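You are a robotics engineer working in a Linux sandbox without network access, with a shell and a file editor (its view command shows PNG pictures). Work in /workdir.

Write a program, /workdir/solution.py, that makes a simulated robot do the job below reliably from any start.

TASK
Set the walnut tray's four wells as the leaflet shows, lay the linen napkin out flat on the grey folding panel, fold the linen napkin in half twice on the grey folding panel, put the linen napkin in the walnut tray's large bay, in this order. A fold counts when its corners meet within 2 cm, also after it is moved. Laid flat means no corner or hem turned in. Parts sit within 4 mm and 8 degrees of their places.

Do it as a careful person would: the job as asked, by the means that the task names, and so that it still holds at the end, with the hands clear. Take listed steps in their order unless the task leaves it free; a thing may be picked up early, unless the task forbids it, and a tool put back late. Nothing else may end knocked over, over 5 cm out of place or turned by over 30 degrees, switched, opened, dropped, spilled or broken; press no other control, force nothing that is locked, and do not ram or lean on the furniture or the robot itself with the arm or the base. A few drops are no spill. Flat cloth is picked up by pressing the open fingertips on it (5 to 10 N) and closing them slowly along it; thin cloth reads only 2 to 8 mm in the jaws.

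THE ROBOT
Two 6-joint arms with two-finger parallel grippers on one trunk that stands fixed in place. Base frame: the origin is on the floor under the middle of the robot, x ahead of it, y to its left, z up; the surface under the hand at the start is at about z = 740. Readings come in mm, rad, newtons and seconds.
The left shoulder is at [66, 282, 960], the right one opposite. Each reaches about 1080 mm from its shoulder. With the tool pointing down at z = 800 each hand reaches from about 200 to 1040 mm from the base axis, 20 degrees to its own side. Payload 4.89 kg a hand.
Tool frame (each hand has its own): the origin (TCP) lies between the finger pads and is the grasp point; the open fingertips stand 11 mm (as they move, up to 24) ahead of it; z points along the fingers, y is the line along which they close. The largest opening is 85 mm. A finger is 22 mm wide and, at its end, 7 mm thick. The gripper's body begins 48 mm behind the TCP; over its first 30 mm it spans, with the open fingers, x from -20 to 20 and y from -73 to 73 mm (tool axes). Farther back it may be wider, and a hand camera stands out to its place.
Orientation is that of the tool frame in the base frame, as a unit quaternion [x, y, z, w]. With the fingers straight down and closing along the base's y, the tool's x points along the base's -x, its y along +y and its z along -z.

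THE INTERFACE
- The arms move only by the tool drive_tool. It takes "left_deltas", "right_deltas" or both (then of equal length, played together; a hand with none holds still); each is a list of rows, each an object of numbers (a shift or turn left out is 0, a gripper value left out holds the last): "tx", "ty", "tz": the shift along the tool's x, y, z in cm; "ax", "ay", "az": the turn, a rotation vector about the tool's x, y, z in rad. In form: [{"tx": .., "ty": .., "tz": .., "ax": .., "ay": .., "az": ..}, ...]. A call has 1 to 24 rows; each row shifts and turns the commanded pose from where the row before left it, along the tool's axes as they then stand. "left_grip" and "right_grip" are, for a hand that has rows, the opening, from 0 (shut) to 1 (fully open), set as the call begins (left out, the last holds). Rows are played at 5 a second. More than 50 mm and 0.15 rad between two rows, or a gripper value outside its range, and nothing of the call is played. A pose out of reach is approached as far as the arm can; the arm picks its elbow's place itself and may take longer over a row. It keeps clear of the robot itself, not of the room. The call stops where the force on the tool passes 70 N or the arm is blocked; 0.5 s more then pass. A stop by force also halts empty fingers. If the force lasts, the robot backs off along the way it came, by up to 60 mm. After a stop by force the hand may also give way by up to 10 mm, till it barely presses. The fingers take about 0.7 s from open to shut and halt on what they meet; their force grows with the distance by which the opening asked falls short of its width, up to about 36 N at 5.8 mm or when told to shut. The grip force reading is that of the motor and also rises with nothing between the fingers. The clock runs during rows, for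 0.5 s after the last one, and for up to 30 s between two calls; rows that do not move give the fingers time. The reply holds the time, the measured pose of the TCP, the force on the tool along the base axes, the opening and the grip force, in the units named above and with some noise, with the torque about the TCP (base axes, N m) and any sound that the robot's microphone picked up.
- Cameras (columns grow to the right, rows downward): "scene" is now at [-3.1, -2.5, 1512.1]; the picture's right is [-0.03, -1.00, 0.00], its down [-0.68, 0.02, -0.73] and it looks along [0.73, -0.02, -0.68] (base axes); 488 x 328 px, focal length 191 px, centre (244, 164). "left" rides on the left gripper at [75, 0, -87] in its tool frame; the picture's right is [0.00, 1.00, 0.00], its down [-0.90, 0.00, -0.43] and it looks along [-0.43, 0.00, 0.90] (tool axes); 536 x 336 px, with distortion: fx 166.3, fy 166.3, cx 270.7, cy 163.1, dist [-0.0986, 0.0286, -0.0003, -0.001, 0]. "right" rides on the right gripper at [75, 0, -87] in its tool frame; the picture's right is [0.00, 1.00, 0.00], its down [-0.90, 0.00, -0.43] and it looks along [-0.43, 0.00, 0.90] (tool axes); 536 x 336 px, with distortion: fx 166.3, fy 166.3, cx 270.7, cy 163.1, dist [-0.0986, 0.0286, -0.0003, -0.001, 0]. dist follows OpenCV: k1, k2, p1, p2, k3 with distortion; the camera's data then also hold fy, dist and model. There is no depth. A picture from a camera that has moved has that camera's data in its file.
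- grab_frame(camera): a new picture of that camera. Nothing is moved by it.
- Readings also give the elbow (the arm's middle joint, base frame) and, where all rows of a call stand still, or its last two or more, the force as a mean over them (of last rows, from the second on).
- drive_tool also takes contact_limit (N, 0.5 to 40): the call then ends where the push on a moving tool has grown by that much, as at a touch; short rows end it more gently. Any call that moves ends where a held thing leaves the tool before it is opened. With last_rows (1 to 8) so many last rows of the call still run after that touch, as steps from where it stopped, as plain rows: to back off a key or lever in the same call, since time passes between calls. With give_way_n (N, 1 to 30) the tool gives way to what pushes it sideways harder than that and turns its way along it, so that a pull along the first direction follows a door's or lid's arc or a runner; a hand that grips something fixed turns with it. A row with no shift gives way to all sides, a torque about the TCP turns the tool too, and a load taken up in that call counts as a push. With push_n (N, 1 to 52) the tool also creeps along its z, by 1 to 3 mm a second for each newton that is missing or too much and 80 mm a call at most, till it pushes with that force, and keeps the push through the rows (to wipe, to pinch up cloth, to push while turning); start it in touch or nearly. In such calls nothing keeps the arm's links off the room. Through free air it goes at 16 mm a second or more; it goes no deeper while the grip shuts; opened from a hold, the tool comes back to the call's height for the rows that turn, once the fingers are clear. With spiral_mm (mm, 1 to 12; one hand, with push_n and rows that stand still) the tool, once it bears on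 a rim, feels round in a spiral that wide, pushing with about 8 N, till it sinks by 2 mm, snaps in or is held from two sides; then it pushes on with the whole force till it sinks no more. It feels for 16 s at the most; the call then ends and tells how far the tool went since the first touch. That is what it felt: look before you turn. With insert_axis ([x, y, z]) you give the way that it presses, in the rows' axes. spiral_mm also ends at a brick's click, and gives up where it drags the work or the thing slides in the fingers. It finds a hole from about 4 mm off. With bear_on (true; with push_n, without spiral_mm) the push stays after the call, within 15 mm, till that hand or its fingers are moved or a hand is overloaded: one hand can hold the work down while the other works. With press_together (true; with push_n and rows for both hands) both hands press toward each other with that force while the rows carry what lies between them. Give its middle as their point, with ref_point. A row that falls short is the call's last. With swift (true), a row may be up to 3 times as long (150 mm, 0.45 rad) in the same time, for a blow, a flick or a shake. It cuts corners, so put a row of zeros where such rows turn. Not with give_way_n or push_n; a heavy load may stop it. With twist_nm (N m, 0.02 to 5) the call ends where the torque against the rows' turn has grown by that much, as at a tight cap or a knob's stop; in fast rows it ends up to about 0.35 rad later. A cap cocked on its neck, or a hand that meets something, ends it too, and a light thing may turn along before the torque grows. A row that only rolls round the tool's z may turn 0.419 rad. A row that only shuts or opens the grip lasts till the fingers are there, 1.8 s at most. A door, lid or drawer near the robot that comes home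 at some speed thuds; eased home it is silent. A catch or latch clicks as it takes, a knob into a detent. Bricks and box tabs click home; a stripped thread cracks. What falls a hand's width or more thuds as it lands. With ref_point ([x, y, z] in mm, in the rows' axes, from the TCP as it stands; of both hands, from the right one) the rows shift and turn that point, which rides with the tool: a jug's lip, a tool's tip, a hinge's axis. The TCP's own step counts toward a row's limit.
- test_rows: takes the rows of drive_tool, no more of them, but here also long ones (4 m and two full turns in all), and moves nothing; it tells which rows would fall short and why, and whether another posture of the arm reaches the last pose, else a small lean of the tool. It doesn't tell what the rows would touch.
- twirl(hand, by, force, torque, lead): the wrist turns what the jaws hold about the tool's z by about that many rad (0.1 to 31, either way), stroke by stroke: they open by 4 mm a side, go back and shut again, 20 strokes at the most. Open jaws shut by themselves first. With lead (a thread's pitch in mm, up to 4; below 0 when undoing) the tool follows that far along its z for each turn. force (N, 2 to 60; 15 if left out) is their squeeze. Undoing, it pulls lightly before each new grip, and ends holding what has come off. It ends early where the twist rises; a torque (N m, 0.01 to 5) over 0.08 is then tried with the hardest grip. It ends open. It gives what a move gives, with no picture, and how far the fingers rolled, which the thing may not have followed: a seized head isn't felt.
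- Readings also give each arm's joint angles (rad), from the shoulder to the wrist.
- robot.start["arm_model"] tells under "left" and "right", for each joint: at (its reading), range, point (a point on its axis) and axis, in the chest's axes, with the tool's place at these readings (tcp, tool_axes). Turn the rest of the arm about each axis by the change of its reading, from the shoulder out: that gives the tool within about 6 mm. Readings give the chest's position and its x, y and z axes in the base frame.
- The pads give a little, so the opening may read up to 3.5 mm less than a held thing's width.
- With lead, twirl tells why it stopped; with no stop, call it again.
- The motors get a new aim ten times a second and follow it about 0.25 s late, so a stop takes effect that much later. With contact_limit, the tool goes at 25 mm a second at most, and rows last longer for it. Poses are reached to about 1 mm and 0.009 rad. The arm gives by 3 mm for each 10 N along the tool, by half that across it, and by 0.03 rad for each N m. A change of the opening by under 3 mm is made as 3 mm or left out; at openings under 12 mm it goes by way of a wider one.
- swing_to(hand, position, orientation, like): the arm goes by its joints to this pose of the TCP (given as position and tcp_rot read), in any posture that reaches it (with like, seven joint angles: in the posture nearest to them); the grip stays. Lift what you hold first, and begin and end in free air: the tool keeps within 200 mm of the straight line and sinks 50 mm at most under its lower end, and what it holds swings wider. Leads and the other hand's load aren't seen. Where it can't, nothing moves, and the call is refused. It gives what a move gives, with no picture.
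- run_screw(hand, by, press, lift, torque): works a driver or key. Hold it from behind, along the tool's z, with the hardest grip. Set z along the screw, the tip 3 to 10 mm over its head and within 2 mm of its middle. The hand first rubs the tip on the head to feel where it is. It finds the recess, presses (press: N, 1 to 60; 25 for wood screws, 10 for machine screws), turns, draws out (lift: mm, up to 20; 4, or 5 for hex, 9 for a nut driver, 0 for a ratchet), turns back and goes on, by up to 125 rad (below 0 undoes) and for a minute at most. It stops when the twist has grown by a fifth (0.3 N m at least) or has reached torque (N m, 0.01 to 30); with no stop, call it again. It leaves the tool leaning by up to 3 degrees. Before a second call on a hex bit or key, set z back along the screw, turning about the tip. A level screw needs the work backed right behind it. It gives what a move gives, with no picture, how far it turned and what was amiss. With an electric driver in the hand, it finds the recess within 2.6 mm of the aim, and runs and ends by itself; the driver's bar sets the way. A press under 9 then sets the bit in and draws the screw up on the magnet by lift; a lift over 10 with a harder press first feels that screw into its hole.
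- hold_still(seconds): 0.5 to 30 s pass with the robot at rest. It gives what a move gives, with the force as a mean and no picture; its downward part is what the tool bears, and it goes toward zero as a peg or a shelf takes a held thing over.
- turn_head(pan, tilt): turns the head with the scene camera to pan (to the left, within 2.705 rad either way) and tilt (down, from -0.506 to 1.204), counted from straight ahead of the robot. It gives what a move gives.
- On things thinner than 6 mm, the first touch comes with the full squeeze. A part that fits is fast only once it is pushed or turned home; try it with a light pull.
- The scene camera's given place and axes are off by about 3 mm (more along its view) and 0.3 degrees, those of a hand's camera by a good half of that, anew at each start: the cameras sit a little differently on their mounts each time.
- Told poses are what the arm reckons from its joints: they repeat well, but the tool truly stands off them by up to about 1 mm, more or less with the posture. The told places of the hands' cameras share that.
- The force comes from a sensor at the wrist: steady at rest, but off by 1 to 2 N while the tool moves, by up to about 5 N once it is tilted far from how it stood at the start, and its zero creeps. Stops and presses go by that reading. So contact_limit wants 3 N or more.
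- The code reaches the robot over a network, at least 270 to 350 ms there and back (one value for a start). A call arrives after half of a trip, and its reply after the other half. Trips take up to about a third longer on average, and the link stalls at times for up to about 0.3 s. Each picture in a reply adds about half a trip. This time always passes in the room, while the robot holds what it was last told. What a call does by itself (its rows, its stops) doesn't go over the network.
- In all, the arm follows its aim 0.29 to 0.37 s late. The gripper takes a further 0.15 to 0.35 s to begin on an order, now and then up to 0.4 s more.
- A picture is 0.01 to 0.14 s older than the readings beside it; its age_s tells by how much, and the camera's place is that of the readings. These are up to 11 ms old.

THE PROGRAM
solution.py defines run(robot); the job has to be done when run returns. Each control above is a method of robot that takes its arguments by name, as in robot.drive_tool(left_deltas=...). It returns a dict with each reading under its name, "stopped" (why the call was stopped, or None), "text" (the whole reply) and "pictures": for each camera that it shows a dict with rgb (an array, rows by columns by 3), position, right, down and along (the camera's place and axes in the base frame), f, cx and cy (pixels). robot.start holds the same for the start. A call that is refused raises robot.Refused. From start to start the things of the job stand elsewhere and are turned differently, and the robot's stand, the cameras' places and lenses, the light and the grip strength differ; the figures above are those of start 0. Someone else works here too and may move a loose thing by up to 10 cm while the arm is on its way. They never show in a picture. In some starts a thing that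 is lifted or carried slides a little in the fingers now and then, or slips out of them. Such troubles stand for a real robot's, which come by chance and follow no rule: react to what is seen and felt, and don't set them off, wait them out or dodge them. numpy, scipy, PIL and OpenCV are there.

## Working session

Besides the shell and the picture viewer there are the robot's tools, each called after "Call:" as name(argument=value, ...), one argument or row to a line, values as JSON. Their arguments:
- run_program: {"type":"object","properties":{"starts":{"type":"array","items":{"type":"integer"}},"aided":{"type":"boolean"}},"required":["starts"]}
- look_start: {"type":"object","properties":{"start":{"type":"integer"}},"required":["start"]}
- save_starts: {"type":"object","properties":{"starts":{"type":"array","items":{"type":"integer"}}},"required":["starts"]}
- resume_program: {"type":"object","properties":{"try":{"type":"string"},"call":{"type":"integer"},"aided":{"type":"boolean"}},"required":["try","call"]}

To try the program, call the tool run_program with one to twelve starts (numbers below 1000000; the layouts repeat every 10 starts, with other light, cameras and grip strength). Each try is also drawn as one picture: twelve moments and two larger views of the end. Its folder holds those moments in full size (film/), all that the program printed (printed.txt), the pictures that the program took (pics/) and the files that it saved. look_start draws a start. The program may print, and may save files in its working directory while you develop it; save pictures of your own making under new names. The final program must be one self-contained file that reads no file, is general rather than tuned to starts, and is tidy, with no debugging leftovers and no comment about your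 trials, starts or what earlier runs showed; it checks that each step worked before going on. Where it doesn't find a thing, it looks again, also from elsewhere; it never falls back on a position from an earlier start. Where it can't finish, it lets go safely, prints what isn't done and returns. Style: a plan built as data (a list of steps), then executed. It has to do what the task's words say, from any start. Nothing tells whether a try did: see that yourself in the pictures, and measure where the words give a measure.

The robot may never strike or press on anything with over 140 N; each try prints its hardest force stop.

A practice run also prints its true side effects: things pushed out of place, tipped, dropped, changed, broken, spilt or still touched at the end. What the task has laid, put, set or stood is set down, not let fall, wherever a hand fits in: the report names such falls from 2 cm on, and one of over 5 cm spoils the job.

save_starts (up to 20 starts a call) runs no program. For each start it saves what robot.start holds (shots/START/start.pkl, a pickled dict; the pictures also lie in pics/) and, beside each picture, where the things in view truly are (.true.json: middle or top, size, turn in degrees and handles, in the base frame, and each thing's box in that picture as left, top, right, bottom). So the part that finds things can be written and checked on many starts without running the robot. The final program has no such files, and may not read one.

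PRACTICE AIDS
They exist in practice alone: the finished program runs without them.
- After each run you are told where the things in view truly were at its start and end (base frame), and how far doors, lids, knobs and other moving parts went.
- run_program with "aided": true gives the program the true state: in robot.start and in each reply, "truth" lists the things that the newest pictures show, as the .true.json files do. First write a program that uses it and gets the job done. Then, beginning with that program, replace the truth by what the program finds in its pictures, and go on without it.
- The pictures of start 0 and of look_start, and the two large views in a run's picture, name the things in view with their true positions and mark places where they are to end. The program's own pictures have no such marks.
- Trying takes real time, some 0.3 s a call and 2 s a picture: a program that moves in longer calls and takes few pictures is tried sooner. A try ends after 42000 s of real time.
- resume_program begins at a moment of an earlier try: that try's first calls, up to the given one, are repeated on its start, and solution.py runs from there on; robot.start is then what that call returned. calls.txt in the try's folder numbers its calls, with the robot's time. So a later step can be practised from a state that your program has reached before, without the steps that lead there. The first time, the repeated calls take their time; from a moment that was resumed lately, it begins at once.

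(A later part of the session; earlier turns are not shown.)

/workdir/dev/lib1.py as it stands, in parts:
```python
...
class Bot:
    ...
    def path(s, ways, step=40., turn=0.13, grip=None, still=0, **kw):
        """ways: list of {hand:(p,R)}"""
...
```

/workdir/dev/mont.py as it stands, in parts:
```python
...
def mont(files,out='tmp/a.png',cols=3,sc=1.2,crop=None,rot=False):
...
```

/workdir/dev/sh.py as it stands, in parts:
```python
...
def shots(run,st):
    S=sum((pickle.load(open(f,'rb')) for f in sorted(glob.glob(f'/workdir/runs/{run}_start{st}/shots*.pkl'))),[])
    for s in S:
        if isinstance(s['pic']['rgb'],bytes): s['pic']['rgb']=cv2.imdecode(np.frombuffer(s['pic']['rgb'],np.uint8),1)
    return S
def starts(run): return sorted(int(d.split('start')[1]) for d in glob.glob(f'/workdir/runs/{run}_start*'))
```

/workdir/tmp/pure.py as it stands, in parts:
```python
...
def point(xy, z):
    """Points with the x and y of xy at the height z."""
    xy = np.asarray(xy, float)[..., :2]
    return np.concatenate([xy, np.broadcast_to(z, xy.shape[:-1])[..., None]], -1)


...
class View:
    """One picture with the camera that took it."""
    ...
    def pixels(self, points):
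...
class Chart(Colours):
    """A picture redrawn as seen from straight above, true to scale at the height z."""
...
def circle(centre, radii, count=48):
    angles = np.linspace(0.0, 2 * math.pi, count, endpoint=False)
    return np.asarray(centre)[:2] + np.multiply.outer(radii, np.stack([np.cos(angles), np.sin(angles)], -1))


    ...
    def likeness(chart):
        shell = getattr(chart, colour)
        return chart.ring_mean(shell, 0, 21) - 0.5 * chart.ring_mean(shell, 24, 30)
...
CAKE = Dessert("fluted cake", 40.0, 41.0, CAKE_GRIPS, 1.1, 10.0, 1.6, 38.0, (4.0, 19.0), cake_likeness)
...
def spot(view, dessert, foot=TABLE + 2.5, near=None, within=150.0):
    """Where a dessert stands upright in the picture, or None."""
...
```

```bash
cd /workdir && cat src/d_napkin.py src/e_main.py
```

```text
# ---------------------------------------------------------------- hands on cloth

def tip_pose(xy, height, axes):
    """The pose that has the shut fingertips over xy, their lowest edge that high above the table."""
    lowest = 11.0 * abs(axes[2, 0]) + 7.0 * abs(axes[2, 1])
    return advanced(Pose(point(xy, TABLE + height + lowest), axes), -finger_length(0.0))


def fingertips(rig, hand):
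    return advanced(rig.pose(hand), finger_length(0.0)).at[:2]


def each(poses, change, *by):
    return {hand: change(pose, *by) for hand, pose in poses.items()}


def least_lean(hand, places, axes, to, least=0):
    """The least lean toward the heading to with which the fingertips reach all places, each an (xy, height)."""
    for lean in range(least, 71):
        if all(reaches(hand, tip_pose(xy, height, tipped(axes, lean, to))) for xy, height in places):
            return lean
    raise Trouble("the napkin is out of reach")


def reaching(hand, xy, height, yaw, to=None):
    """The most upright pose with the fingertips over xy; unless told otherwise it leans away from the shoulder."""
    to = heading(xy - SHOULDER[hand][:2]) if to is None else to
    lean = least_lean(hand, [(xy, height), (xy, height + 40.0)], tool_axes(yaw), to)
    return tip_pose(xy, height, tipped(tool_axes(yaw), lean, to))


def press_on(rig, poses, opening, force):
    """Set the fingertips on the cloth and press. Gives the poses in which they were meant to touch."""
    poses = each(poses, advanced, finger_length(0.0) - finger_length(opening))
    rig.travel(each(poses, raised, 40.0), grip=opening, clear=845.0)
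    rig.follow([each(poses, raised, 7.0)], step=11.0, contact_limit=12.0)
    rig.stay(poses, 6, push_n=force)
    return poses


def lift_off(rig, hands):
    rig.follow([each(rig.poses(hands), raised, 50.0)], step=20.0)


def pinch(rig, poses, opening, force):
    """Pinch up the cloth. Lets go again and gives False unless every hand has some."""
    press_on(rig, poses, opening, force)
    rig.stay(poses, 3, grip=0.0, push_n=force)
    rig.stay(poses, 1)
    if holds_cloth(rig, poses):
        return True
    release(rig, poses, 30.0)
    return False


def holds_cloth(rig, hands):
    return all(0.6 < rig.opening(hand) < 14.0 for hand in hands)


def lead(rig, stations, step, settle=0):
    """Lead held cloth through stations."""
    hands = list(stations[0])
    stop = rig.follow(stations, step=step, settle=settle, holds=lambda: holds_cloth(rig, hands))
    if stop or not holds_cloth(rig, hands):
        raise Trouble(stop or "the napkin slipped out of the fingers")


def release(rig, hands, opening, back=45.0):
    rig.stay(hands, 1, grip=opening)
    rig.follow([each(rig.poses(hands), advanced, -back)], step=15.0)


def drag(rig, path, opening, force, step):
    """Press the left fingertips on the cloth and slide it along a path of (xy, yaw)."""
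    rig.rest(RIGHT)
    poses = [reaching(LEFT, xy, 0.0, yaw) for xy, yaw in path]
    press_on(rig, {LEFT: poses[0]}, opening, force)
    sunk = rig.pose(LEFT).at[2] - poses[0].at[2]
    rig.move(LEFT, *(raised(pose, sunk) for pose in poses[1:]), step=step, push_n=force, settle=2)
    lift_off(rig, [LEFT])


def look_at_napkin(table, hand, xy, z, box, about=0.0, level=TABLE + 3.0):
    """The napkin as a hand's camera sees it from the height z over xy, or from a little farther back."""
    table.rig.rest(other(hand))
    for back in (0.0, 40.0):
        cloth = find_cloth(table.rig.look_down(hand, np.array(xy) - (back, 0.0), z + back), *box, level, about)
        if cloth is not None:
            table.napkin = cloth
            return cloth
    table.seek_napkin()
    return table.napkin


def look_at_panel(table, y):
    return look_at_napkin(table, RIGHT, (table.panel[0][0] + 80.0, y), 1110.0,
                          ((WORKTOP[0][0], y - 260.0), (WORKTOP[1][0], y + 260.0)))


# ---------------------------------------------------------------- laying the napkin out

HELD_APART = 270.0

# The way of the held corners as (x from the panel's near edge, height): the far hem touches first and is drawn flat.
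LAYING_PATH = ((372.0, 288.0), (280.0, 258.0), (220.0, 195.0), (135.0, 105.0), (82.0, 50.0), (52.0, 20.0),
               (38.0, 8.0), (26.0, 4.0))


def tray_reach(table):
    return table.tray.corners()[:, 1].max()


def napkin_place(table):
    """Where the flat napkin's middle is to lie: clear of the tray, on the panel, between the arms."""
    (near, _), (_, left) = table.panel
    return np.array([near + NAPKIN / 2 + 8.0,
                     max(min(-75.0, left - NAPKIN / 2 - 7.0), tray_reach(table) + NAPKIN / 2 + 5.0)])


def look_at_near_hem(table):
    """The right and the left corner of the napkin's near hem."""
    if table.napkin is None:
        table.seek_napkin()
    for _ in range(3):
        low, high = table.napkin.outline.min(axis=0), table.napkin.outline.max(axis=0)
        x, y = low[0] - 10.0, (low[1] + high[1]) / 2
        box = (WORKTOP[0][0], y - 320.0), (1160.0, y + 320.0)
        corners = look_at_napkin(table, LEFT, (x, y), 1040.0, box).near_corners()
        if all(abs(corner.tip[1] - y) < 250.0 and corner.tip[0] > x - 90.0 for corner in corners):
            break
    return corners


def draw_onto_panel(table, corner):
    """Slide the napkin by its near right corner: sideways onto the panel, then nearer. That straightens its hem."""
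    (near, _), (_, left) = table.panel
    start = corner.tip + 40.0 * corner.inward
    goal = np.array([min(start[0], near + 200.0), min(start[1] - 70.0, left - 110.0)])
    goal[1] = max(goal[1], tray_reach(table) + 70.0)
    places = [start, np.array([start[0], min(start[1], left + 10.0)]), goal]
    drag(table.rig, [(xy, -60.0) for xy in places], 0.0, 9.0, 15.0)
    table.napkin.outline += goal - start


def corner_hold(hand, corner):
    """The pose for pinching a near corner across the near hem."""
    yaw = heading(corner.inward) + (45.0 if hand == RIGHT else -45.0)
    return reaching(hand, corner.tip + 20.5 * corner.inward, 0.0, yaw)


def take_near_corners(table):
    for attempt in range(7):
        right, left = look_at_near_hem(table)
        straight = abs(gap(right.tip, left.tip) - NAPKIN) < 22.0
        if right.tip[1] > table.panel[1][1] - 100.0 or not straight and attempt < 3:
            draw_onto_panel(table, right)
        elif pinch(table.rig, {LEFT: corner_hold(LEFT, left), RIGHT: corner_hold(RIGHT, right)}, 36.0, 7.0):
            return
    raise Trouble("the napkin's near corners cannot be taken")


def both_corners(xy, height, apart=HELD_APART, turn=0.0):
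    half = toward(turn + 90.0) * apart / 2
    return {LEFT: reaching(LEFT, xy + half, height, turn - 90.0, turn),
            RIGHT: reaching(RIGHT, xy - half, height, turn + 90.0, turn)}


def spread(table):
    """Let the napkin hang out from its near corners and lay it down toward the robot."""
    rig, near = table.rig, table.panel[0][0]
    y = max(napkin_place(table)[1] + 8.0, tray_reach(table) + NAPKIN / 2 + 24.0)
    left, right = (fingertips(rig, hand) for hand in HANDS)
    halfway = both_corners((left + right) / 2 + (20.0, 0.0), 130.0, (gap(left, right) + HELD_APART) / 2,
                           (heading(left - right) - 90.0) / 2)
    lead(rig, [each(rig.poses(HANDS), raised, 20.0)], 12.0)
    lead(rig, [halfway, both_corners(np.array([near + 280.0, y]), 340.0)], 28.0, settle=8)
    lead(rig, [both_corners(np.array([near + 378.0, y]), 305.0)], 28.0, settle=8)
    lead(rig, [both_corners(np.array([near + x, y]), height) for x, height in LAYING_PATH], 16.0)
    release(rig, HANDS, 36.0)


def press_corners(rig, cloth):
    """Press out the kinks that the pinches have left in the near corners."""
    _, right, left, _ = cloth.tips
    along = unit(left - right)
    inward, yaw = -12.0 * across(along), heading(along)
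    press_on(rig, {LEFT: reaching(LEFT, left - 20.0 * along + inward, 0.0, yaw - 180.0),
                   RIGHT: reaching(RIGHT, right + 20.0 * along + inward, 0.0, yaw)}, 10.0, 12.0)
    lift_off(rig, HANDS)


def pull_square(rig, cloth, place):
    """Stretch the shorter diagonal, and with it bring the napkin straight onto its place."""
    ends, way = ([3, 1], -135.0) if cloth.skew() > 0.0 else ([2, 0], -45.0)
    left, right = cloth.tips[ends]
    along = unit(right - left)
    spreading = (1.5 + 0.46 * min(abs(cloth.skew()), 30.0)) * along + np.clip(175.0 * (toward(way) - along), -8.0, 8.0)
    shift = np.clip(place - cloth.middle, -12.0, 12.0)
    press_on(rig, {LEFT: reaching(LEFT, left + 45.0 * along, 0.0, -30.0),
                   RIGHT: reaching(RIGHT, right - 45.0 * along, 0.0, 60.0)}, 0.0, 12.0)
    rig.follow([{LEFT: shifted(rig.pose(LEFT), shift - spreading), RIGHT: shifted(rig.pose(RIGHT), shift + spreading)}],
               step=2.0, push_n=12.0, settle=3)
    lift_off(rig, HANDS)


def lies_flat(cloth, slack=0.0):
    return cloth.sides().min() > NAPKIN - 20.0 - slack and cloth.bluntness().max() < 13.0 + slack


def lay_out(table):
    """Lay the napkin flat and square on the panel."""
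    rig, place = table.rig, napkin_place(table)
    for _ in range(3):
        take_near_corners(table)
        spread(table)
        cloth = look_at_panel(table, place[1])
        if not lies_flat(cloth, slack=30.0):
            continue
        press_corners(rig, cloth)
        cloth = look_at_panel(table, place[1])
        for _ in range(2):
            if abs(cloth.skew()) > 7.0 or gap(cloth.middle, place) > 8.0:
                pull_square(rig, cloth, place)
                cloth = look_at_panel(table, place[1])
        if lies_flat(cloth):
            return
    raise Trouble("the napkin does not lie flat")


# ---------------------------------------------------------------- the first fold

# The way of the held crease as (y from where it is to lie, height): both halves touch first and are drawn flat.
FIRST_FOLD_PATH = ((-245.0, 145.0), (-135.0, 109.0), (-85.0, 60.0), (-35.0, 20.0), (-15.0, 4.0))
HANGING_HALF = 157.0


def is_halved(cloth):
    right, near, left, far = cloth.sides()
    return max(near, far) < NAPKIN / 2 + 8.0 and max(right, left) < NAPKIN + 10.0 and cloth.bluntness().max() < 13.0


def fold_once(table):
    """Pinch both ends of the napkin's middle line, let the halves hang together and lay them down to the right."""
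    rig, cloth = table.rig, table.napkin
    crease = min(max(-10.0, tray_reach(table) + 255.0), table.panel[1][1] - 20.0)
    path = [(crease - 260.0, HANGING_HALF)] + [(crease + y, height) for y, height in FIRST_FOLD_PATH]
    for _ in range(3):
        near, far = cloth.tips[[1, 2]].mean(axis=0), cloth.tips[[0, 3]].mean(axis=0)
        along = unit(far - near)
        starts = {LEFT: near + 15.0 * along, RIGHT: far - 5.0 * along}
        xs = {LEFT: table.panel[0][0] + 30.0, RIGHT: table.panel[0][0] + 30.0 + gap(*starts.values())}
        leans = {hand: least_lean(hand, [(starts[hand], HANGING_HALF)] + [((xs[hand], y), z) for y, z in path],
                                  tool_axes(0.0), 0.0, least) for hand, least in ((LEFT, 10), (RIGHT, 17))}
        holds = {hand: tip_pose(starts[hand], 0.0, tool_axes(heading(along), leans[hand])) for hand in HANDS}
        if pinch(rig, holds, 56.0, 9.0):
            break
        cloth = look_at_panel(table, cloth.middle[1])
    else:
        raise Trouble("the napkin's middle line cannot be taken")
    stations = [{hand: tip_pose((xs[hand], y), height, tool_axes(0.0, leans[hand])) for hand in HANDS}
                for y, height in path]
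    lead(rig, [each(holds, raised, 25.0), each(holds, raised, HANGING_HALF), stations[0]], 18.0, settle=6)
    lead(rig, stations[1:], 14.0)
    release(rig, HANDS, 30.0)
    if not is_halved(look_at_panel(table, crease - NAPKIN / 4)):
        raise Trouble("the corners of the first fold do not meet")


# ---------------------------------------------------------------- the second fold

# Layers are taken together by their faces where they stand out over the table's edge, too little to droop.
HEM_OVERHANG, CORNER_OVERHANG, SHORT_OF_EDGE = 17.0, 33.0, 4.0
SCOOP_LEAN, SCOOP_OPENING = 72.0, 60.0

# The way of the held hem as (x from the table's edge, height, lean).
SECOND_FOLD_PATH = ((0.0, 43.0, 60.0), (8.0, 110.0, 35.0), (5.0, 170.0, 10.0), (35.0, 140.0, -5.0),
                    (92.0, 85.0, -20.0))


def seek_edge(table):
    near = table.panel[0][0]
    table.rig.rest(LEFT)
    for y in (-90.0, -200.0, 20.0):
        table.edge = find_edge(table.rig.look_down(RIGHT, np.array([near, y]), 1020.0))
        if table.edge is not None and table.edge < near:
            return
    raise Trouble("the table's edge is not seen")


def look_at_overhang(table, y, depth=150.0, about=0.0):
    """The napkin's part that lies within that depth of the table's edge."""
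    box = (table.edge - 70.0, y - 150.0), (table.edge + depth, y + 150.0)
    return look_at_napkin(table, RIGHT, (table.edge + 40.0, y), 1020.0, box, about, TABLE + 1.0)


def scoop(table, holds, most):
    """Come in from beyond the table's edge and shut the fingers on what stands out. holds(x, height, lean) poses them."""
    rig, x = table.rig, table.edge - SHORT_OF_EDGE
    above, before, there = holds(x - 35.0, 85.0, 45.0), holds(x - 32.0, -1.5, SCOOP_LEAN), holds(x, -1.5, SCOOP_LEAN)
    rig.travel(above, grip=SCOOP_OPENING, clear=850.0)
    rig.follow([before])
    rig.follow([there], step=10.0, contact_limit=6.0)
    rig.stay(there, 2, grip=0.0)
    if holds_cloth(rig, there) and rig.opening(RIGHT) < most:
        return True
    rig.stay(there, 2, grip=SCOOP_OPENING)
    rig.follow([before, above], step=20.0)
    return False


def hem_over_edge(table, overhang):
    """Slide the once-folded napkin till its near hem stands out that far. Gives the hem's right and left end."""
    cloth = table.napkin
    for _ in range(5):
        _, right, left, _ = cloth.corners
        middle, inward = (right + left) / 2, -across(unit(left - right))
        if abs(table.edge - overhang - middle[0]) < 2.5 and abs(right[0] - left[0]) < 5.0:
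            return right, left
        goal = np.array([table.edge - overhang + 74.0, middle[1]])
        drag(table.rig, [(middle + 74.0 * inward, heading(inward)), (goal, 0.0)], 70.0, 8.0, 7.0)
        cloth = look_at_overhang(table, middle[1])
    raise Trouble("the napkin cannot be slid to the table's edge")


def hem_holds(right, left):
    """The poses of both hands on a hem between these y, leaning apart so that they have room side by side."""
    def holds(x, height, lean, aside=0.0):
        back = 2.0 * math.sin(math.radians(lean))
        return {LEFT: tip_pose((x - back, left - 18.0 + aside), height, tipped(tool_axes(-90.0, 22.0), lean, 0.0)),
                RIGHT: tip_pose((x, right + 16.0 + aside), height, tipped(tool_axes(90.0, 11.0), lean, 0.0))}
    return holds


def far_corner(table, expected):
    """The folded napkin's far right corner, seen past the fingers that hold its near hem."""
    cloth = find_cloth(table.rig.view(RIGHT), expected - (70.0, 40.0), expected + (50.0, 110.0))
    if cloth is None or gap(cloth.corners[0], expected) > 25.0:
        return expected
    return cloth.corners[0]


def is_quartered(cloth, slack=0.0):
    return cloth.sides().max() < NAPKIN / 2 + 14.0 + slack and cloth.bluntness().max() < 15.0 + slack


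def look_at_pack(table, y):
    near = table.panel[0][0]
    return look_at_napkin(table, RIGHT, (near + 60.0, y), 1020.0, ((near - 80.0, y - 180.0), (near + 330.0, y + 180.0)),
                          level=TABLE + 6.0)


def fold_again(table):
    """Take the near hem by both layers and lay it over onto the far hem."""
    rig = table.rig
    seek_edge(table)
    for overhang in (HEM_OVERHANG, HEM_OVERHANG - 3.0, HEM_OVERHANG + 2.0):
        right, left = hem_over_edge(table, overhang)
        holds = hem_holds(right[1], left[1])
        if scoop(table, holds, 6.0):
            break
        look_at_overhang(table, (right[1] + left[1]) / 2)
    else:
        raise Trouble("the napkin's hem cannot be taken")
    lead(rig, [holds(table.edge + x, height, lean) for x, height, lean in SECOND_FOLD_PATH], 16.0, settle=2)
    far = far_corner(table, right + (NAPKIN - 92.0, 0.0))
    x, aside = far[0] - (table.edge - right[0]) - 2.0, far[1] - right[1]
    lead(rig, [holds(x - 17.0, 37.0, -29.0, aside), holds(x, 10.0, -31.0, aside)], 9.0)
    release(rig, HANDS, 16.0, back=25.0)
    if not is_quartered(look_at_pack(table, far[1] + NAPKIN / 4)):
        raise Trouble("the corners of the second fold do not meet")


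# ---------------------------------------------------------------- into the bay

OVER_DESSERTS = 275.0

# The way of the held corners as (distance past the bay's middle, height over its floor, lean backward).
BAY_PATH = ((0.0, OVER_DESSERTS, 0.0), (-90.0, 220.0, 0.0), (-130.0, 204.0, 0.0), (-128.0, 190.0, 0.0),
            (-46.0, 146.0, 0.0), (9.0, 92.0, 12.0), (56.0, 36.0, 36.0), (80.0, 11.0, 36.0))


def look_at_corners(table, y):
    """The folded napkin with its four corners toward the robot; these count as its first corner."""
    return look_at_overhang(table, y, 230.0, -135.0)


def corners_over_edge(table, overhang):
    """Turn and slide the folded napkin till its four corners stand out over the table's edge. Gives their place."""
    cloth = table.napkin
    y = min(cloth.middle[1], table.panel[1][1] - 125.0)
    for _ in range(5):
        corner = cloth.corners[0]
        turn = wrapped(180.0 - heading(corner - cloth.middle))
        if abs(table.edge - overhang - corner[0]) < 3.0 and abs(turn) < 8.0:
            return corner
        goal = np.array([table.edge - overhang + gap(corner, cloth.middle), y])
        aside = np.array([cloth.middle[0], y])
        stages = [(aside, -30.0 - turn), (goal + (overhang + 6.0, 0.0), -30.0)] if abs(turn) > 20.0 else []
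        drag(table.rig, [(cloth.middle, -30.0 - turn), *stages, (goal, -30.0)], 60.0, 8.0, 7.0)
        cloth = look_at_corners(table, y)
    raise Trouble("the napkin cannot be slid to the table's edge")


def corner_holds(y):
    return lambda x, height, lean: {RIGHT: tip_pose((x, y), height, tipped(tool_axes(-90.0), lean, 0.0))}


def bay_path(tray):
    """The poses for laying the napkin into the bay along that diagonal on which it hangs straightest."""
    middle, options = tray.place(np.add(Tray.BAY_MIDDLE, (0.0, 9.0))), []
    for way in tray.turn + np.arange(45.0, 360.0, 90.0):
        if abs(wrapped(way)) > 89.0:
            poses, strain = [], 0.0
            for past, height, lean in BAY_PATH:
                xy, height = middle + past * toward(way), height + Tray.FLOOR - TABLE
                axes, outward = tipped(tool_axes(way + 90.0), -lean, way), heading(xy - SHOULDER[RIGHT][:2])
                more = least_lean(RIGHT, [(xy, height)], axes, outward)
                poses.append(tip_pose(xy, height, tipped(axes, more, outward)))
                strain = max(strain, more)
            options.append((strain + 0.05 * abs(wrapped(way + 160.0)), poses))
    return min(options, key=lambda option: option[0])[1]


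def lies_in_bay(tray, cloth):
    return np.all(abs(tray.local(cloth.tips) - Tray.BAY_MIDDLE) < Tray.BAY_HALF)


def put_in_bay(table):
    """Take the folded napkin by its four corners and lay it into the tray."""
    rig = table.rig
    for overhang in (CORNER_OVERHANG, CORNER_OVERHANG - 4.0, CORNER_OVERHANG + 4.0):
        corner = corners_over_edge(table, overhang)
        holds = corner_holds(corner[1])
        if scoop(table, holds, 7.0):
            break
        look_at_corners(table, corner[1])
    else:
        raise Trouble("the napkin's corners cannot be taken")
    lead(rig, [holds(table.edge + x, height, lean)
               for x, height, lean in ((0.0, 43.0, 60.0), (25.0, 110.0, 35.0), (70.0, OVER_DESSERTS + 7.0, 0.0))], 18.0)
    for _ in range(3):
        lead(rig, [{RIGHT: bay_path(table.tray)[0]}], 25.0, settle=4)
        view = rig.view(RIGHT)
        if table.tray.shows_in(view):
            break
        table.set_tray(table.tray.followed(view))
    lead(rig, [{RIGHT: pose} for pose in bay_path(table.tray)[1:]], 14.0)
    release(rig, [RIGHT], 18.0)
    bay = table.tray.place(Tray.BAY_MIDDLE)
    cloth = look_at_napkin(table, RIGHT, bay - (20.0, 0.0), 1040.0, (bay - 170.0, bay + 170.0), table.tray.turn,
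                           Tray.FLOOR + 6.0)
    if not (lies_in_bay(table.tray, cloth) and is_quartered(cloth, slack=10.0)):
        raise Trouble("the napkin does not lie folded in the bay")


# ---------------------------------------------------------------- the plan

# Each dessert with its well and what it stands on. The wells count from the left for someone who has them in front of
# the bay, as on the leaflet.
SETTING = [(TUMBLER, 0, None), (MOUSSE, 1, None), (CAKE, 2, None), (PISTACHIO, 3, None), (RASPBERRY, 3, PISTACHIO)]

PLAN = [
    ("look over the table", survey, ()),
    ("make room on the panel", make_room, ()),
    *((f"set the {dessert.name} in well {well + 1}", serve, (dessert, well, on)) for dessert, well, on in SETTING),
    ("look over the wells", look_over_wells, (SETTING,)),
    ("lay the napkin out flat on the panel", lay_out, ()),
    ("fold the napkin in half", fold_once, ()),
    ("fold the napkin in half again", fold_again, ()),
    ("put the napkin in the large bay", put_in_bay, ()),
    ("look over the wells once more", look_over_wells, (SETTING,)),
]


def let_go_safely(rig):
    """Lower whatever the hands still hold, open them and take them clear."""
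    holding = [hand for hand in HANDS if 0.5 < rig.opening(hand) < 60.0]
    if holding:
        rig.follow([{hand: at_height(rig.pose(hand), TABLE + 35.0) for hand in holding}], contact_limit=4.0)
        for hand in holding:
            rig.stay([hand], 2, grip=rig.opening(hand) + 15.0)
    rig.rest(*HANDS)


def run(robot):
    rig = Rig(robot)
    table = Table(rig)
    for number, (_, action, arguments) in enumerate(PLAN):
        try:
            action(table, *arguments)
        except (Trouble, robot.Refused) as trouble:
            print(f"Stopped: {trouble}. Not done:", "; ".join(step[0] for step in PLAN[number:]))
            try:
                let_go_safely(rig)
            except (Trouble, robot.Refused) as further:
                print(f"The hands may not be clear: {further}")
            return
    rig.rest(*HANDS)
    print("All steps are done.")
```

```bash
cd /workdir && cat dev/sh.py dev/w1.py dev/build.sh dev/pure.sh && cat dev/tv.py | head -60
```

```text
import glob,pickle,cv2,numpy as np
def shots(run,st):
    S=sum((pickle.load(open(f,'rb')) for f in sorted(glob.glob(f'/workdir/runs/{run}_start{st}/shots*.pkl'))),[])
    for s in S:
        if isinstance(s['pic']['rgb'],bytes): s['pic']['rgb']=cv2.imdecode(np.frombuffer(s['pic']['rgb'],np.uint8),1)
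    return S
def starts(run): return sorted(int(d.split('start')[1]) for d in glob.glob(f'/workdir/runs/{run}_start*'))

def _ints(a): return str(np.round(np.array(a,float)).astype(int).tolist()).replace(' ','')
def _K(): return np.array(TRUTH['linen napkin']['own_corners']) if 'linen napkin' in TRUTH else None
def _true():
    K=_K()
    if K is None: return ''
    return f"T{_ints(K)} open {TRUTH['linen napkin']['lies_open']:.2f} top {TRUTH['linen napkin']['top_z']-740:.0f} d{_ints([np.linalg.norm(K[i]-K[j]) for i,j in((0,1),(1,2),(2,3),(3,0),(0,2),(1,3))])}"
def _peek(tag):
    if TRUTH:
        _take(RIG[0].robot.grab_frame(camera='scene').get('truth')); log(tag,_true())
_lan=look_at_napkin
def look_at_napkin(*a,**k):
    c=_lan(*a,**k); f=sys._getframe(1); n=f.f_code.co_name; SHOTS[-1]['tag']=n
    log(n,f.f_back.f_code.co_name,'hem' if 'hem' in n else 'tips',_ints([[*k.tip,heading(k.inward)] for k in c.near_corners()] if 'hem' in n else c.tips),*([] if 'hem' in n else ['cor',_ints(c.corners),'sides',_ints(c.sides()),'blunt',_ints(c.bluntness()),'skew',c.skew()]))
    if TRUTH: log('     ',_true())
    return c
def _checked(n):
    f=globals()[n]
    def w(*a,**k):
        r=f(*a,**k); log('CHECK',n,r); K=_K()
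        if K is None or not FORCE or r: return r
        d=max(np.linalg.norm(K[0]-K[3]),np.linalg.norm(K[1]-K[2])) if n=='is_halved' else max(np.linalg.norm(p-q) for p in K for q in K)
        return d<45
    globals()[n]=w
FORCE=True
_checked('is_halved'); _checked('is_quartered')
def _after(n,peek=True):
    f=globals()[n]
    def w(*a,**k):
        r=f(*a,**k); g=RIG[0]; log(n,'->',r,(g.opening(LEFT),g.opening(RIGHT)))
        if peek: _peek('     ')
        return r
    globals()[n]=w
_after('scoop'); _after('far_corner'); _after('lies_flat',False); _after('lies_in_bay',False); _after('find_edge',False)
def _step(name,f):
    def w(table,*a):
        log('==',name); f(table,*a)
    return w
PLAN[:]=[(n,_step(n,f),a) for n,f,a in PLAN]
#!/bin/bash
# dev build: sources + logging wrappers (+ optional experiment file that redefines things)
cd /workdir; { cat src/a_core.py src/b_see.py src/c_serve.py; [ -f src/d_napkin.py ] && cat src/d_napkin.py; cat src/e_main.py dev/aid.py "$@" dev/wrap.py; } > solution.py; python3 -c "import solution"
cd /workdir; cat src/a_core.py src/b_see.py src/c_serve.py src/d_napkin.py src/e_main.py > tmp/pure.py
"""tv.py run start:tag:idx,idx ... [-c cols] [-s scale] [--raw]: top views of logged napkin looks -> tmp/a.png"""
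import sys,pickle,argparse; sys.path[:0]=['/workdir/tmp','/workdir/dev']
from pure import *; from mont import mont
a=argparse.ArgumentParser(); a.add_argument('run'); a.add_argument('what',nargs='+'); a.add_argument('-c',type=int,default=4); a.add_argument('-s',type=float,default=.9); a.add_argument('--half',type=float,default=215); a.add_argument('--raw',action='store_true'); a=a.parse_args()
ims=[]; cache={}
for w in a.what:
    st,tag,idx=w.split(':'); S=cache.setdefault(st,None) or __import__('sh').shots(a.run,st); cache[st]=S
    L=[s for s in S if tag in s['tag']]
    for i in (range(len(L)) if idx=='*' else [int(x) for x in idx.split(',')]):
        if i>=len(L): continue
        s=L[i]; v=View(s['pic'],s['pose'][1]@s['err'])
        if a.raw: im=np.ascontiguousarray(s['pic']['rgb'][::-1,::-1,::-1])
        else:
            K=np.array(s['truth']['linen napkin']['own_corners'])[:,:2] if 'linen napkin' in s['truth'] else None
            c=np.array(s['truth']['linen napkin']['centre'][:2]) if K is not None else v.origin[:2]+(80,0); h=a.half; r=h/215
            X,Y=np.meshgrid(np.arange(c[0]+h,c[0]-h,-r),np.arange(c[1]+h,c[1]-h,-r),indexing='ij'); uv=v.pixels(np.stack([X,Y,X*0+743],-1)).astype(np.float32)
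            im=np.ascontiguousarray(cv2.remap(v.rgb,uv[...,0],uv[...,1],cv2.INTER_CUBIC).clip(0,255).astype(np.uint8)[...,::-1])
            for k,p in enumerate(K if K is not None else []): cv2.circle(im,(int((c[1]+h-p[1])/r),int((c[0]+h-p[0])/r)),3,[(0,0,255),(0,255,0),(255,0,0),(255,255,255)][k],-1)
        cv2.putText(im,f'{st} {tag} {i}',(5,18),0,.6,(0,255,0),2); ims.append(im)
mont(ims,'/workdir/tmp/a.png',a.c,a.s)
```

```bash
cd /workdir && dev/pure.sh && cat > dev/t40.py <<'E'
import sys; sys.path[:0]=['/workdir/tmp','/workdir/dev']
from pure import *; from sh import *; from mont import mont
S=shots('037',653)
ims=[]
for i in (18,19,20,21):
    s=S[i]; v=View(s['pic'],s['pose'][1]@s['err'])
    near=np.array([794.6,299.7])
    xy=spot(v,CAKE,745.,near=near); print(i,s['tag'],s['pose'][0],v.origin,xy)
    box=(near-190,near+190); ch=Chart(v,*box,745+CAKE.face,1.5); L=CAKE.likeness(ch)
    k=np.unravel_index(np.argmin(np.linalg.norm(ch.xy-near,axis=-1)),L.shape)
    print('  at true', L[k[0]-5:k[0]+6,k[1]-5:k[1]+6].max(), 'max', L.max(), ch.xy[np.unravel_index(np.argmax(L),L.shape)])
    im=np.ascontiguousarray(s['pic']['rgb'][...,::-1]).copy()
    if xy is not None: cv2.circle(im,tuple(int(x) for x in v.pixels(point(xy,783.))),6,(0,255,0),1)
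    ims.append(im[::-1,::-1].copy())
mont(ims,'/workdir/tmp/a.png',2,1.4)
E
python3 dev/t40.py
```

```text
18 sight [864.6 300.4 848.3] [789.4 301.6 934.8] [795.1 300.2]
  at true 1.0 max 1.0 [795.1 300.2]
19 pick_up [794.6 299.2 817.3] [719.2 300.4 903.4] [840.1 199.7]
  at true 0.72148657 max 1.0 [840.1 199.7]
20 sight [914.6 199.  848.1] [839.5 200.5 934.4] [798.1 300.2]
  at true 0.66225284 max 0.66225284 [795.1 300.2]
21 sight [872.7 303.4 847.7] [797.  304.3 934. ] [795.1 300.2]
  at true 0.99435025 max 0.99435025 [793.6 300.2]
```

View /workdir/tmp/a.png

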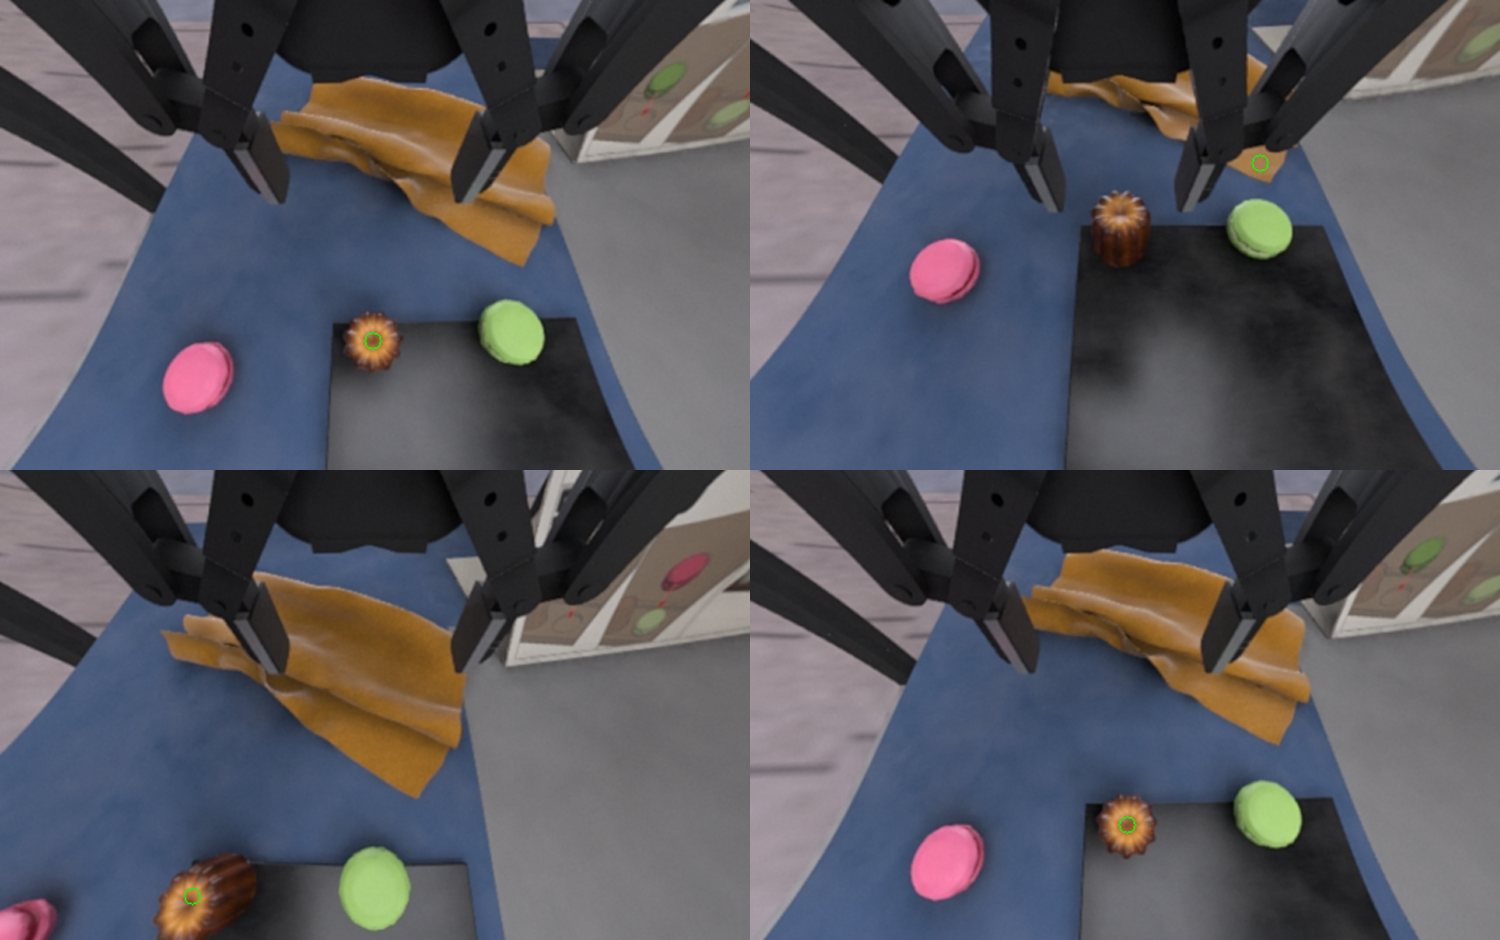

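```bash
cd /workdir && cat > dev/t41.py <<'E'
import sys; sys.path[:0]=['/workdir/tmp','/workdir/dev']
import numpy as np; from sh import *
for run in sys.argv[1:]:
  for st in starts(run):
    S=shots(run,st); last=None; lasts=None
    for i,s in enumerate(S):
        k=[k for k in s['truth'] if 'slate' in k]
        if not k: continue
        t=s['truth'][k[0]]; c=np.array(t.get('centre',t.get('top')))[:2]
        if last is not None and np.linalg.norm(c-last)>1.5: print(run,st,lasts,'->',(i,s['tag'],round(s['t'])),np.round(last),np.round(c-last,1))
        last=c; lasts=(i,s['tag'],round(s['t']))
E
python3 dev/t41.py 036 037
```

```text
037 651 (39, 'look_at_near_hem', 362) -> (40, 'look_at_panel', 406) [718. 116.] [12.  9.]
037 652 (37, 'look_at_near_hem', 342) -> (38, 'look_at_panel', 385) [717. 128.] [14.  0.]
037 654 (36, 'look_at_near_hem', 405) -> (37, 'look_at_panel', 454) [716. 220.] [12.  8.]
037 655 (42, 'look_at_near_hem', 448) -> (43, 'look_at_panel', 495) [717. 121.] [10. 10.]
037 656 (39, 'look_at_near_hem', 392) -> (40, 'look_at_panel', 437) [723. 110.] [16.  0.]
037 658 (47, 'look_at_near_hem', 510) -> (48, 'look_at_panel', 553) [730. 272.] [14.  0.]
037 659 (38, 'look_at_near_hem', 386) -> (39, 'look_at_panel', 432) [728. 264.] [12.  9.]
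```

```bash
cd /workdir && cat dev/nl.sh; for s in 650 651 652; do echo "--- $s"; sed -n '/== look over the wells$/,$p' runs/037_start$s/log.txt | grep -v "pic#" | cut -c1-230; done
```

```text
#!/bin/bash
# nl.sh run from-pattern to-pattern starts... : log section
r=$1; a=$2; b=$3; shift 3
for s in "$@"; do echo "######## $s"; sed -n "/== $a/,/== $b/p" /workdir/runs/${r}_start$s/log.txt | grep -v 'pic#' | sed 's/look_at_//g; s/stopped in row//' | cut -c1-${W:-190}; done
--- 650
380 == look over the wells
382 offset_from_well espr -> 0.7
384 offset_from_well mous -> 1.2
386 offset_from_well flut -> 1.6
388 offset_from_well rasp -> 0.3
388 == lay the napkin out flat on the panel
396 look_at_near_hem take_near_corners hem [[875,246,27],[993,508,-22]]
396       T[[986,214,741],[872,244,742],[1000,499,777],[1082,463,741]] open 0.45 top 39 d[118,287,97,267,288,303]
416 look_at_near_hem take_near_corners hem [[791,-19,33],[837,274,-48]]
416       T[[926,60,741],[790,-22,742],[836,277,741],[1019,297,741]] open 0.65 top 26 d[159,303,184,255,235,393]
427 pinch -> True (2.0 34.0 2.0 33.8)
458 look_at_panel lay_out tips [[932,-228],[637,-224],[638,89],[931,72]] cor [[937,-228],[627,-221],[627,88],[931,78]] sides [295,313,293,300] blunt [5,10,11,6] skew 15.6
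458       T[[937,-230,744],[637,-220,741],[634,89,741],[935,75,741]] open 0.96 top 13 d[300,309,301,305,440,419]
458 lies_flat -> True (85.1 85.1)
477 look_at_panel lay_out tips [[932,-229],[628,-219],[630,88],[931,72]] cor [[936,-229],[626,-222],[628,89],[933,77]] sides [304,307,301,301] blunt [4,3,3,5] skew 17.7
477       T[[937,-230,744],[625,-219,741],[627,89,741],[935,75,741]] open 0.97 top 6 d[312,308,308,305,445,427]
498 look_at_panel lay_out tips [[935,-230],[631,-228],[631,82],[937,75]] cor [[936,-228],[628,-232],[628,81],[939,81]] sides [304,310,306,305] blunt [2,5,3,6] skew 4.3
498       T[[940,-232,744],[629,-229,741],[628,83,741],[942,78,741]] open 1.00 top 6 d[311,312,314,310,443,438]
498 lies_flat -> True (85.1 85.1)
498 == fold the napkin in half
515 pinch -> True (3.6 6.2 2.6 5.1)
539 look_at_panel fold_once tips [[941,-155],[629,-153],[628,-3],[945,-7]] cor [[940,-157],[627,-161],[627,-1],[942,-1]] sides [312,150,317,148] blunt [2,8,2,7] skew -0.3
539       T[[944,-157,744],[633,-156,745],[627,-153,745],[941,-152,741]] open 0.51 top 13 d[311,7,314,7,317,308]
539 CHECK is_halved True
539 == fold the napkin in half again
541 find_edge -> 580.1 (85.1 85.1)
565 look_at_overhang hem_over_edge tips [[729,-159],[567,-154],[565,-2],[729,-1]] cor [[729,-160],[565,-161],[566,-2],[729,0]] sides [162,152,164,158] blunt [1,8,1,1] skew 4.7
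565       T[[883,-157,744],[571,-158,744],[565,-155,743],[880,-152,741]] open 0.50 top 13 d[312,7,315,7,318,309]
576 scoop -> True (2.0 2.0)
576       T[[883,-157,744],[570,-158,747],[566,-154,748],[880,-152,741]] open 0.50 top 11 d[313,6,314,7,317,310]
582 far_corner -> (782.8 -155.6) (2.0 2.0)
582       T[[783,-155,744],[674,-157,833],[675,-154,838],[780,-150,741]] open 0.30 top 99 d[141,6,143,7,143,141]
599 look_at_pack fold_again tips [[779,-154],[628,-155],[629,4],[777,-1]] cor [[778,-154],[626,-155],[627,2],[783,2]] sides [151,159,148,153] blunt [1,2,3,6] skew 3.4
599       T[[783,-156,744],[775,-150,749],[777,-149,750],[780,-150,741]] open 0.25 top 17 d[11,2,10,7,11,9]
599 CHECK is_quartered True
599 == put the napkin in the large bay
628 look_at_overhang look_at_corners tips [[548,-81],[650,33],[767,-77],[656,-185]] cor [[547,-79],[652,35],[766,-75],[659,-193]] sides [153,161,155,150] blunt [2,3,2,8] skew 1.0
628       T[[545,-81,735],[552,-79,743],[552,-81,745],[551,-82,731]] open 0.26 top 17 d[11,3,14,7,12,12]
639 scoop -> True (85.1 3.3)
639       T[[546,-81,754],[553,-79,753],[553,-81,753],[552,-82,752]] open 0.26 top 17 d[7,2,2,6,7,3]
666 put_in_bay w tips [[844,-355],[840,-507],[690,-514],[684,-360]] cor [[841,-352],[848,-510],[689,-514],[683,-357]] sides [152,150,154,160] blunt [4,8,1,3] skew 6.8
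666       T[[689,-513,752],[694,-505,756],[695,-506,757],[692,-512,748]] open 0.26 top 27 d[10,2,11,5,10,11]
666 lies_in_bay -> True (85.1 84.8)
666 CHECK is_quartered True
666 == look over the wells once more
669 offset_from_well espr -> 0.8
672 offset_from_well mous -> 1.3
675 offset_from_well flut -> 2.0
677 offset_from_well rasp -> 0.3
--- 651
327 == look over the wells
330 offset_from_well espr -> 0.3
332 offset_from_well mous -> 2.0
334 offset_from_well flut -> 0.7
336 offset_from_well rasp -> 0.8
336 == lay the napkin out flat on the panel
344 look_at_near_hem take_near_corners hem [[848,123,16],[968,370,-58]]
344       T[[961,67,741],[845,124,742],[969,378,741],[1105,307,741]] open 0.48 top 43 d[129,283,153,280,311,318]
362 look_at_near_hem take_near_corners hem [[795,-120,39],[821,178,-47]]
362       T[[981,-71,741],[796,-123,742],[820,184,741],[1001,216,741]] open 0.68 top 28 d[192,308,184,288,302,396]
375 pinch -> True (1.9 23.5 1.9 23.6)
406 look_at_panel lay_out tips [[930,-298],[637,-292],[639,21],[929,3]] cor [[935,-297],[628,-289],[626,17],[933,8]] sides [293,313,291,301] blunt [5,10,14,6] skew 17.2
406       T[[929,-299,752],[637,-289,741],[634,20,741],[933,7,741]] open 0.95 top 13 d[292,309,299,306,435,419]
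406 lies_flat -> True (85.3 85.3)
426 look_at_panel lay_out tips [[930,-298],[628,-288],[630,19],[929,4]] cor [[936,-296],[626,-290],[626,18],[932,7]] sides [302,307,299,302] blunt [6,3,4,5] skew 17.1
426       T[[929,-299,752],[625,-289,741],[627,20,741],[933,7,741]] open 0.96 top 12 d[304,309,306,306,439,427]
450 look_at_panel lay_out tips [[933,-307],[630,-303],[633,7],[938,-1]] cor [[935,-303],[628,-306],[630,6],[941,4]] sides [303,310,305,306] blunt [4,4,3,6] skew 2.7
450       T[[932,-308,752],[628,-305,741],[631,9,741],[943,1,741]] open 0.98 top 12 d[304,314,312,309,437,439]
450 lies_flat -> True (84.8 85.3)
450 == fold the napkin in half
467 pinch -> True (2.4 8.4 2.4 9.6)
490 look_at_panel fold_once tips [[939,-155],[629,-153],[629,-2],[943,-5]] cor [[941,-155],[627,-159],[629,1],[942,-2]] sides [310,151,314,150] blunt [1,6,3,3] skew -1.1
490       T[[937,-157,754],[632,-156,745],[628,-154,745],[941,-152,742]] open 0.51 top 14 d[305,4,313,14,309,309]
490 CHECK is_halved True
490 == fold the napkin in half again
492 find_edge -> 580.7 (85.3 84.8)
518 look_at_overhang hem_over_edge tips [[729,-155],[571,-156],[565,-2],[729,3]] cor [[730,-155],[568,-160],[568,0],[730,3]] sides [159,154,164,157] blunt [0,5,4,0] skew -0.1
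518       T[[877,-153,754],[571,-157,745],[567,-155,744],[880,-148,742]] open 0.50 top 14 d[306,5,313,13,310,309]
534    STOP stopped in row 3 (left hand): the held thing left the tool; the commanded pose is now the 
544 look_at_overhang hem_over_edge tips [[729,-154],[568,-155],[563,-2],[729,2]] cor [[730,-154],[566,-159],[566,1],[730,3]] sides [162,153,166,156] blunt [0,5,4,1] skew 0.7
544       T[[875,-153,754],[569,-157,744],[565,-155,743],[879,-148,742]] open 0.49 top 14 d[306,5,314,14,310,310]
555 scoop -> True (1.9 1.9)
555       T[[875,-153,754],[568,-156,748],[566,-155,748],[879,-148,742]] open 0.49 top 14 d[307,2,313,14,309,311]
562 far_corner -> (774.8 -151.7) (1.9 1.9)
562       T[[771,-151,754],[675,-156,836],[676,-155,840],[775,-147,742]] open 0.29 top 103 d[126,4,140,13,128,138]
579 look_at_pack fold_again tips [[772,-150],[624,-147],[629,13],[781,-1]] cor [[771,-151],[622,-145],[627,10],[783,5]] sides [148,160,153,150] blunt [1,2,3,6] skew 2.5
579       T[[773,-152,751],[768,-148,749],[771,-147,750],[774,-147,742]] open 0.26 top 17 d[7,3,9,10,5,9]
579 CHECK is_quartered True
579 == put the napkin in the large bay
608 look_at_overhang look_at_corners tips [[550,-112],[651,-1],[770,-109],[659,-219]] cor [[549,-112],[653,1],[769,-106],[661,-226]] sides [150,161,156,153] blunt [1,3,3,7] skew 1.9
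608       T[[548,-112,747],[554,-112,746],[554,-114,746],[553,-116,732]] open 0.26 top 17 d[6,2,14,16,6,15]
619 scoop -> True (85.3 3.2)
619       T[[549,-113,754],[555,-112,753],[555,-114,753],[553,-116,752]] open 0.26 top 17 d[6,2,3,5,6,5]
646 put_in_bay w tips [[837,-573],[793,-426],[948,-378],[983,-529]] cor [[836,-574],[792,-424],[942,-377],[989,-529]] sides [153,162,155,152] blunt [1,3,6,7] skew 8.4
646       T[[836,-572,756],[840,-565,755],[840,-564,755],[842,-573,750]] open 0.26 top 26 d[8,1,10,9,9,10]
646 lies_in_bay -> True (85.3 85.3)
646 CHECK is_quartered True
646 == look over the wells once more
649 offset_from_well espr -> 0.2
651 offset_from_well mous -> 1.7
653 offset_from_well flut -> 0.9
655 offset_from_well rasp -> 0.8
--- 652
306 == look over the wells
310 offset_from_well espr -> 1.4
313 offset_from_well mous -> 0.6
316 offset_from_well flut -> 1.1
318 offset_from_well rasp -> 1.1
318 == lay the napkin out flat on the panel
324 look_at_near_hem take_near_corners hem [[855,76,33],[874,346,-40]]
324       T[[986,64,741],[855,73,743],[875,351,741],[1062,333,741]] open 0.47 top 44 d[131,279,188,280,308,332]
342 look_at_near_hem take_near_corners hem [[801,-126,48],[811,175,-45]]
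342       T[[949,-33,741],[803,-131,742],[813,180,741],[985,227,741]] open 0.67 top 28 d[176,311,178,262,253,402]
354 pinch -> True (2.0 25.9 2.0 25.8)
385 look_at_panel lay_out tips [[935,-303],[640,-299],[641,16],[933,-1]] cor [[938,-301],[626,-296],[635,11],[931,3]] sides [295,315,292,302] blunt [3,14,8,5] skew 15.2
385       T[[936,-302,747],[638,-294,742],[637,16,741],[936,4,741]] open 0.95 top 14 d[298,310,299,306,437,421]
385 lies_flat -> True (85.1 85.1)
404 look_at_panel lay_out tips [[934,-302],[629,-293],[629,8],[933,0]] cor [[936,-301],[622,-295],[634,13],[932,4]] sides [305,301,304,302] blunt [3,7,7,4] skew 12.7
404       T[[935,-302,747],[627,-294,741],[624,9,742],[936,4,741]] open 0.97 top 10 d[308,303,312,306,440,429]
427 look_at_panel lay_out tips [[938,-310],[634,-309],[629,0],[939,-4]] cor [[938,-309],[626,-310],[633,2],[939,1]] sides [304,309,309,306] blunt [1,8,4,5] skew 6.4
427       T[[938,-310,747],[629,-308,741],[627,1,746],[943,1,741]] open 0.99 top 9 d[309,309,316,311,440,441]
427 lies_flat -> True (85.1 84.8)
427 == fold the napkin in half
444 pinch -> True (2.6 5.5 2.6 6.6)
468 look_at_panel fold_once tips [[943,-159],[633,-159],[630,-6],[942,-9]] cor [[943,-160],[630,-162],[630,-3],[942,-6]] sides [310,153,312,150] blunt [1,5,3,3] skew 4.6
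468       T[[943,-159,748],[633,-158,750],[628,-154,744],[943,-154,741]] open 0.51 top 13 d[310,9,315,9,315,310]
468 CHECK is_halved True
468 == fold the napkin in half again
470 find_edge -> 581.4 (85.1 85.1)
495 look_at_overhang hem_over_edge tips [[730,-161],[567,-162],[565,-10],[730,-6]] cor [[730,-161],[564,-165],[564,-5],[730,-5]] sides [163,152,165,155] blunt [0,4,4,1] skew -1.3
495       T[[878,-160,748],[567,-161,747],[563,-157,741],[879,-155,741]] open 0.51 top 12 d[311,8,316,9,315,312]
507 scoop -> True (2.0 2.0)
507       T[[878,-160,748],[566,-160,750],[565,-157,749],[879,-155,741]] open 0.51 top 12 d[312,3,314,9,313,313]
513 far_corner -> (779.4 -159.6) (2.0 2.0)
513       T[[778,-158,748],[677,-159,839],[677,-156,842],[779,-153,741]] open 0.29 top 104 d[136,4,144,9,138,142]
530 look_at_pack fold_again tips [[776,-157],[627,-156],[631,2],[781,-6]] cor [[776,-157],[625,-156],[630,2],[782,-2]] sides [149,158,150,151] blunt [1,2,1,4] skew 1.4
530       T[[778,-159,748],[774,-155,749],[776,-153,750],[779,-154,741]] open 0.26 top 17 d[6,3,10,9,7,9]
530 CHECK is_quartered True
530 == put the napkin in the large bay
560 look_at_overhang look_at_corners tips [[551,-120],[656,-9],[770,-121],[666,-228]] cor [[550,-119],[658,-7],[771,-119],[661,-233]] sides [152,160,149,158] blunt [2,3,2,7] skew -0.2
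560       T[[547,-118,741],[553,-118,745],[554,-120,748],[555,-121,727]] open 0.26 top 17 d[7,4,21,16,10,18]
572 scoop -> True (85.1 3.3)
572       T[[549,-118,754],[554,-119,753],[554,-120,754],[566,-120,748]] open 0.26 top 17 d[5,1,13,18,5,13]
600 put_in_bay w tips [[792,-455],[949,-483],[916,-633],[765,-604]] cor [[793,-452],[947,-480],[923,-636],[764,-605]] sides [160,154,153,151] blunt [3,4,8,2] skew -2.6
600       T[[767,-601,761],[771,-599,759],[772,-598,760],[776,-598,747]] open 0.26 top 25 d[5,2,14,17,6,13]
600 lies_in_bay -> True (85.1 85.1)
600 CHECK is_quartered True
600 == look over the wells once more
605 offset_from_well espr -> 1.3
608 offset_from_well mous -> 0.8
611 offset_from_well flut -> 1.2
613 offset_from_well rasp -> 1.1
```

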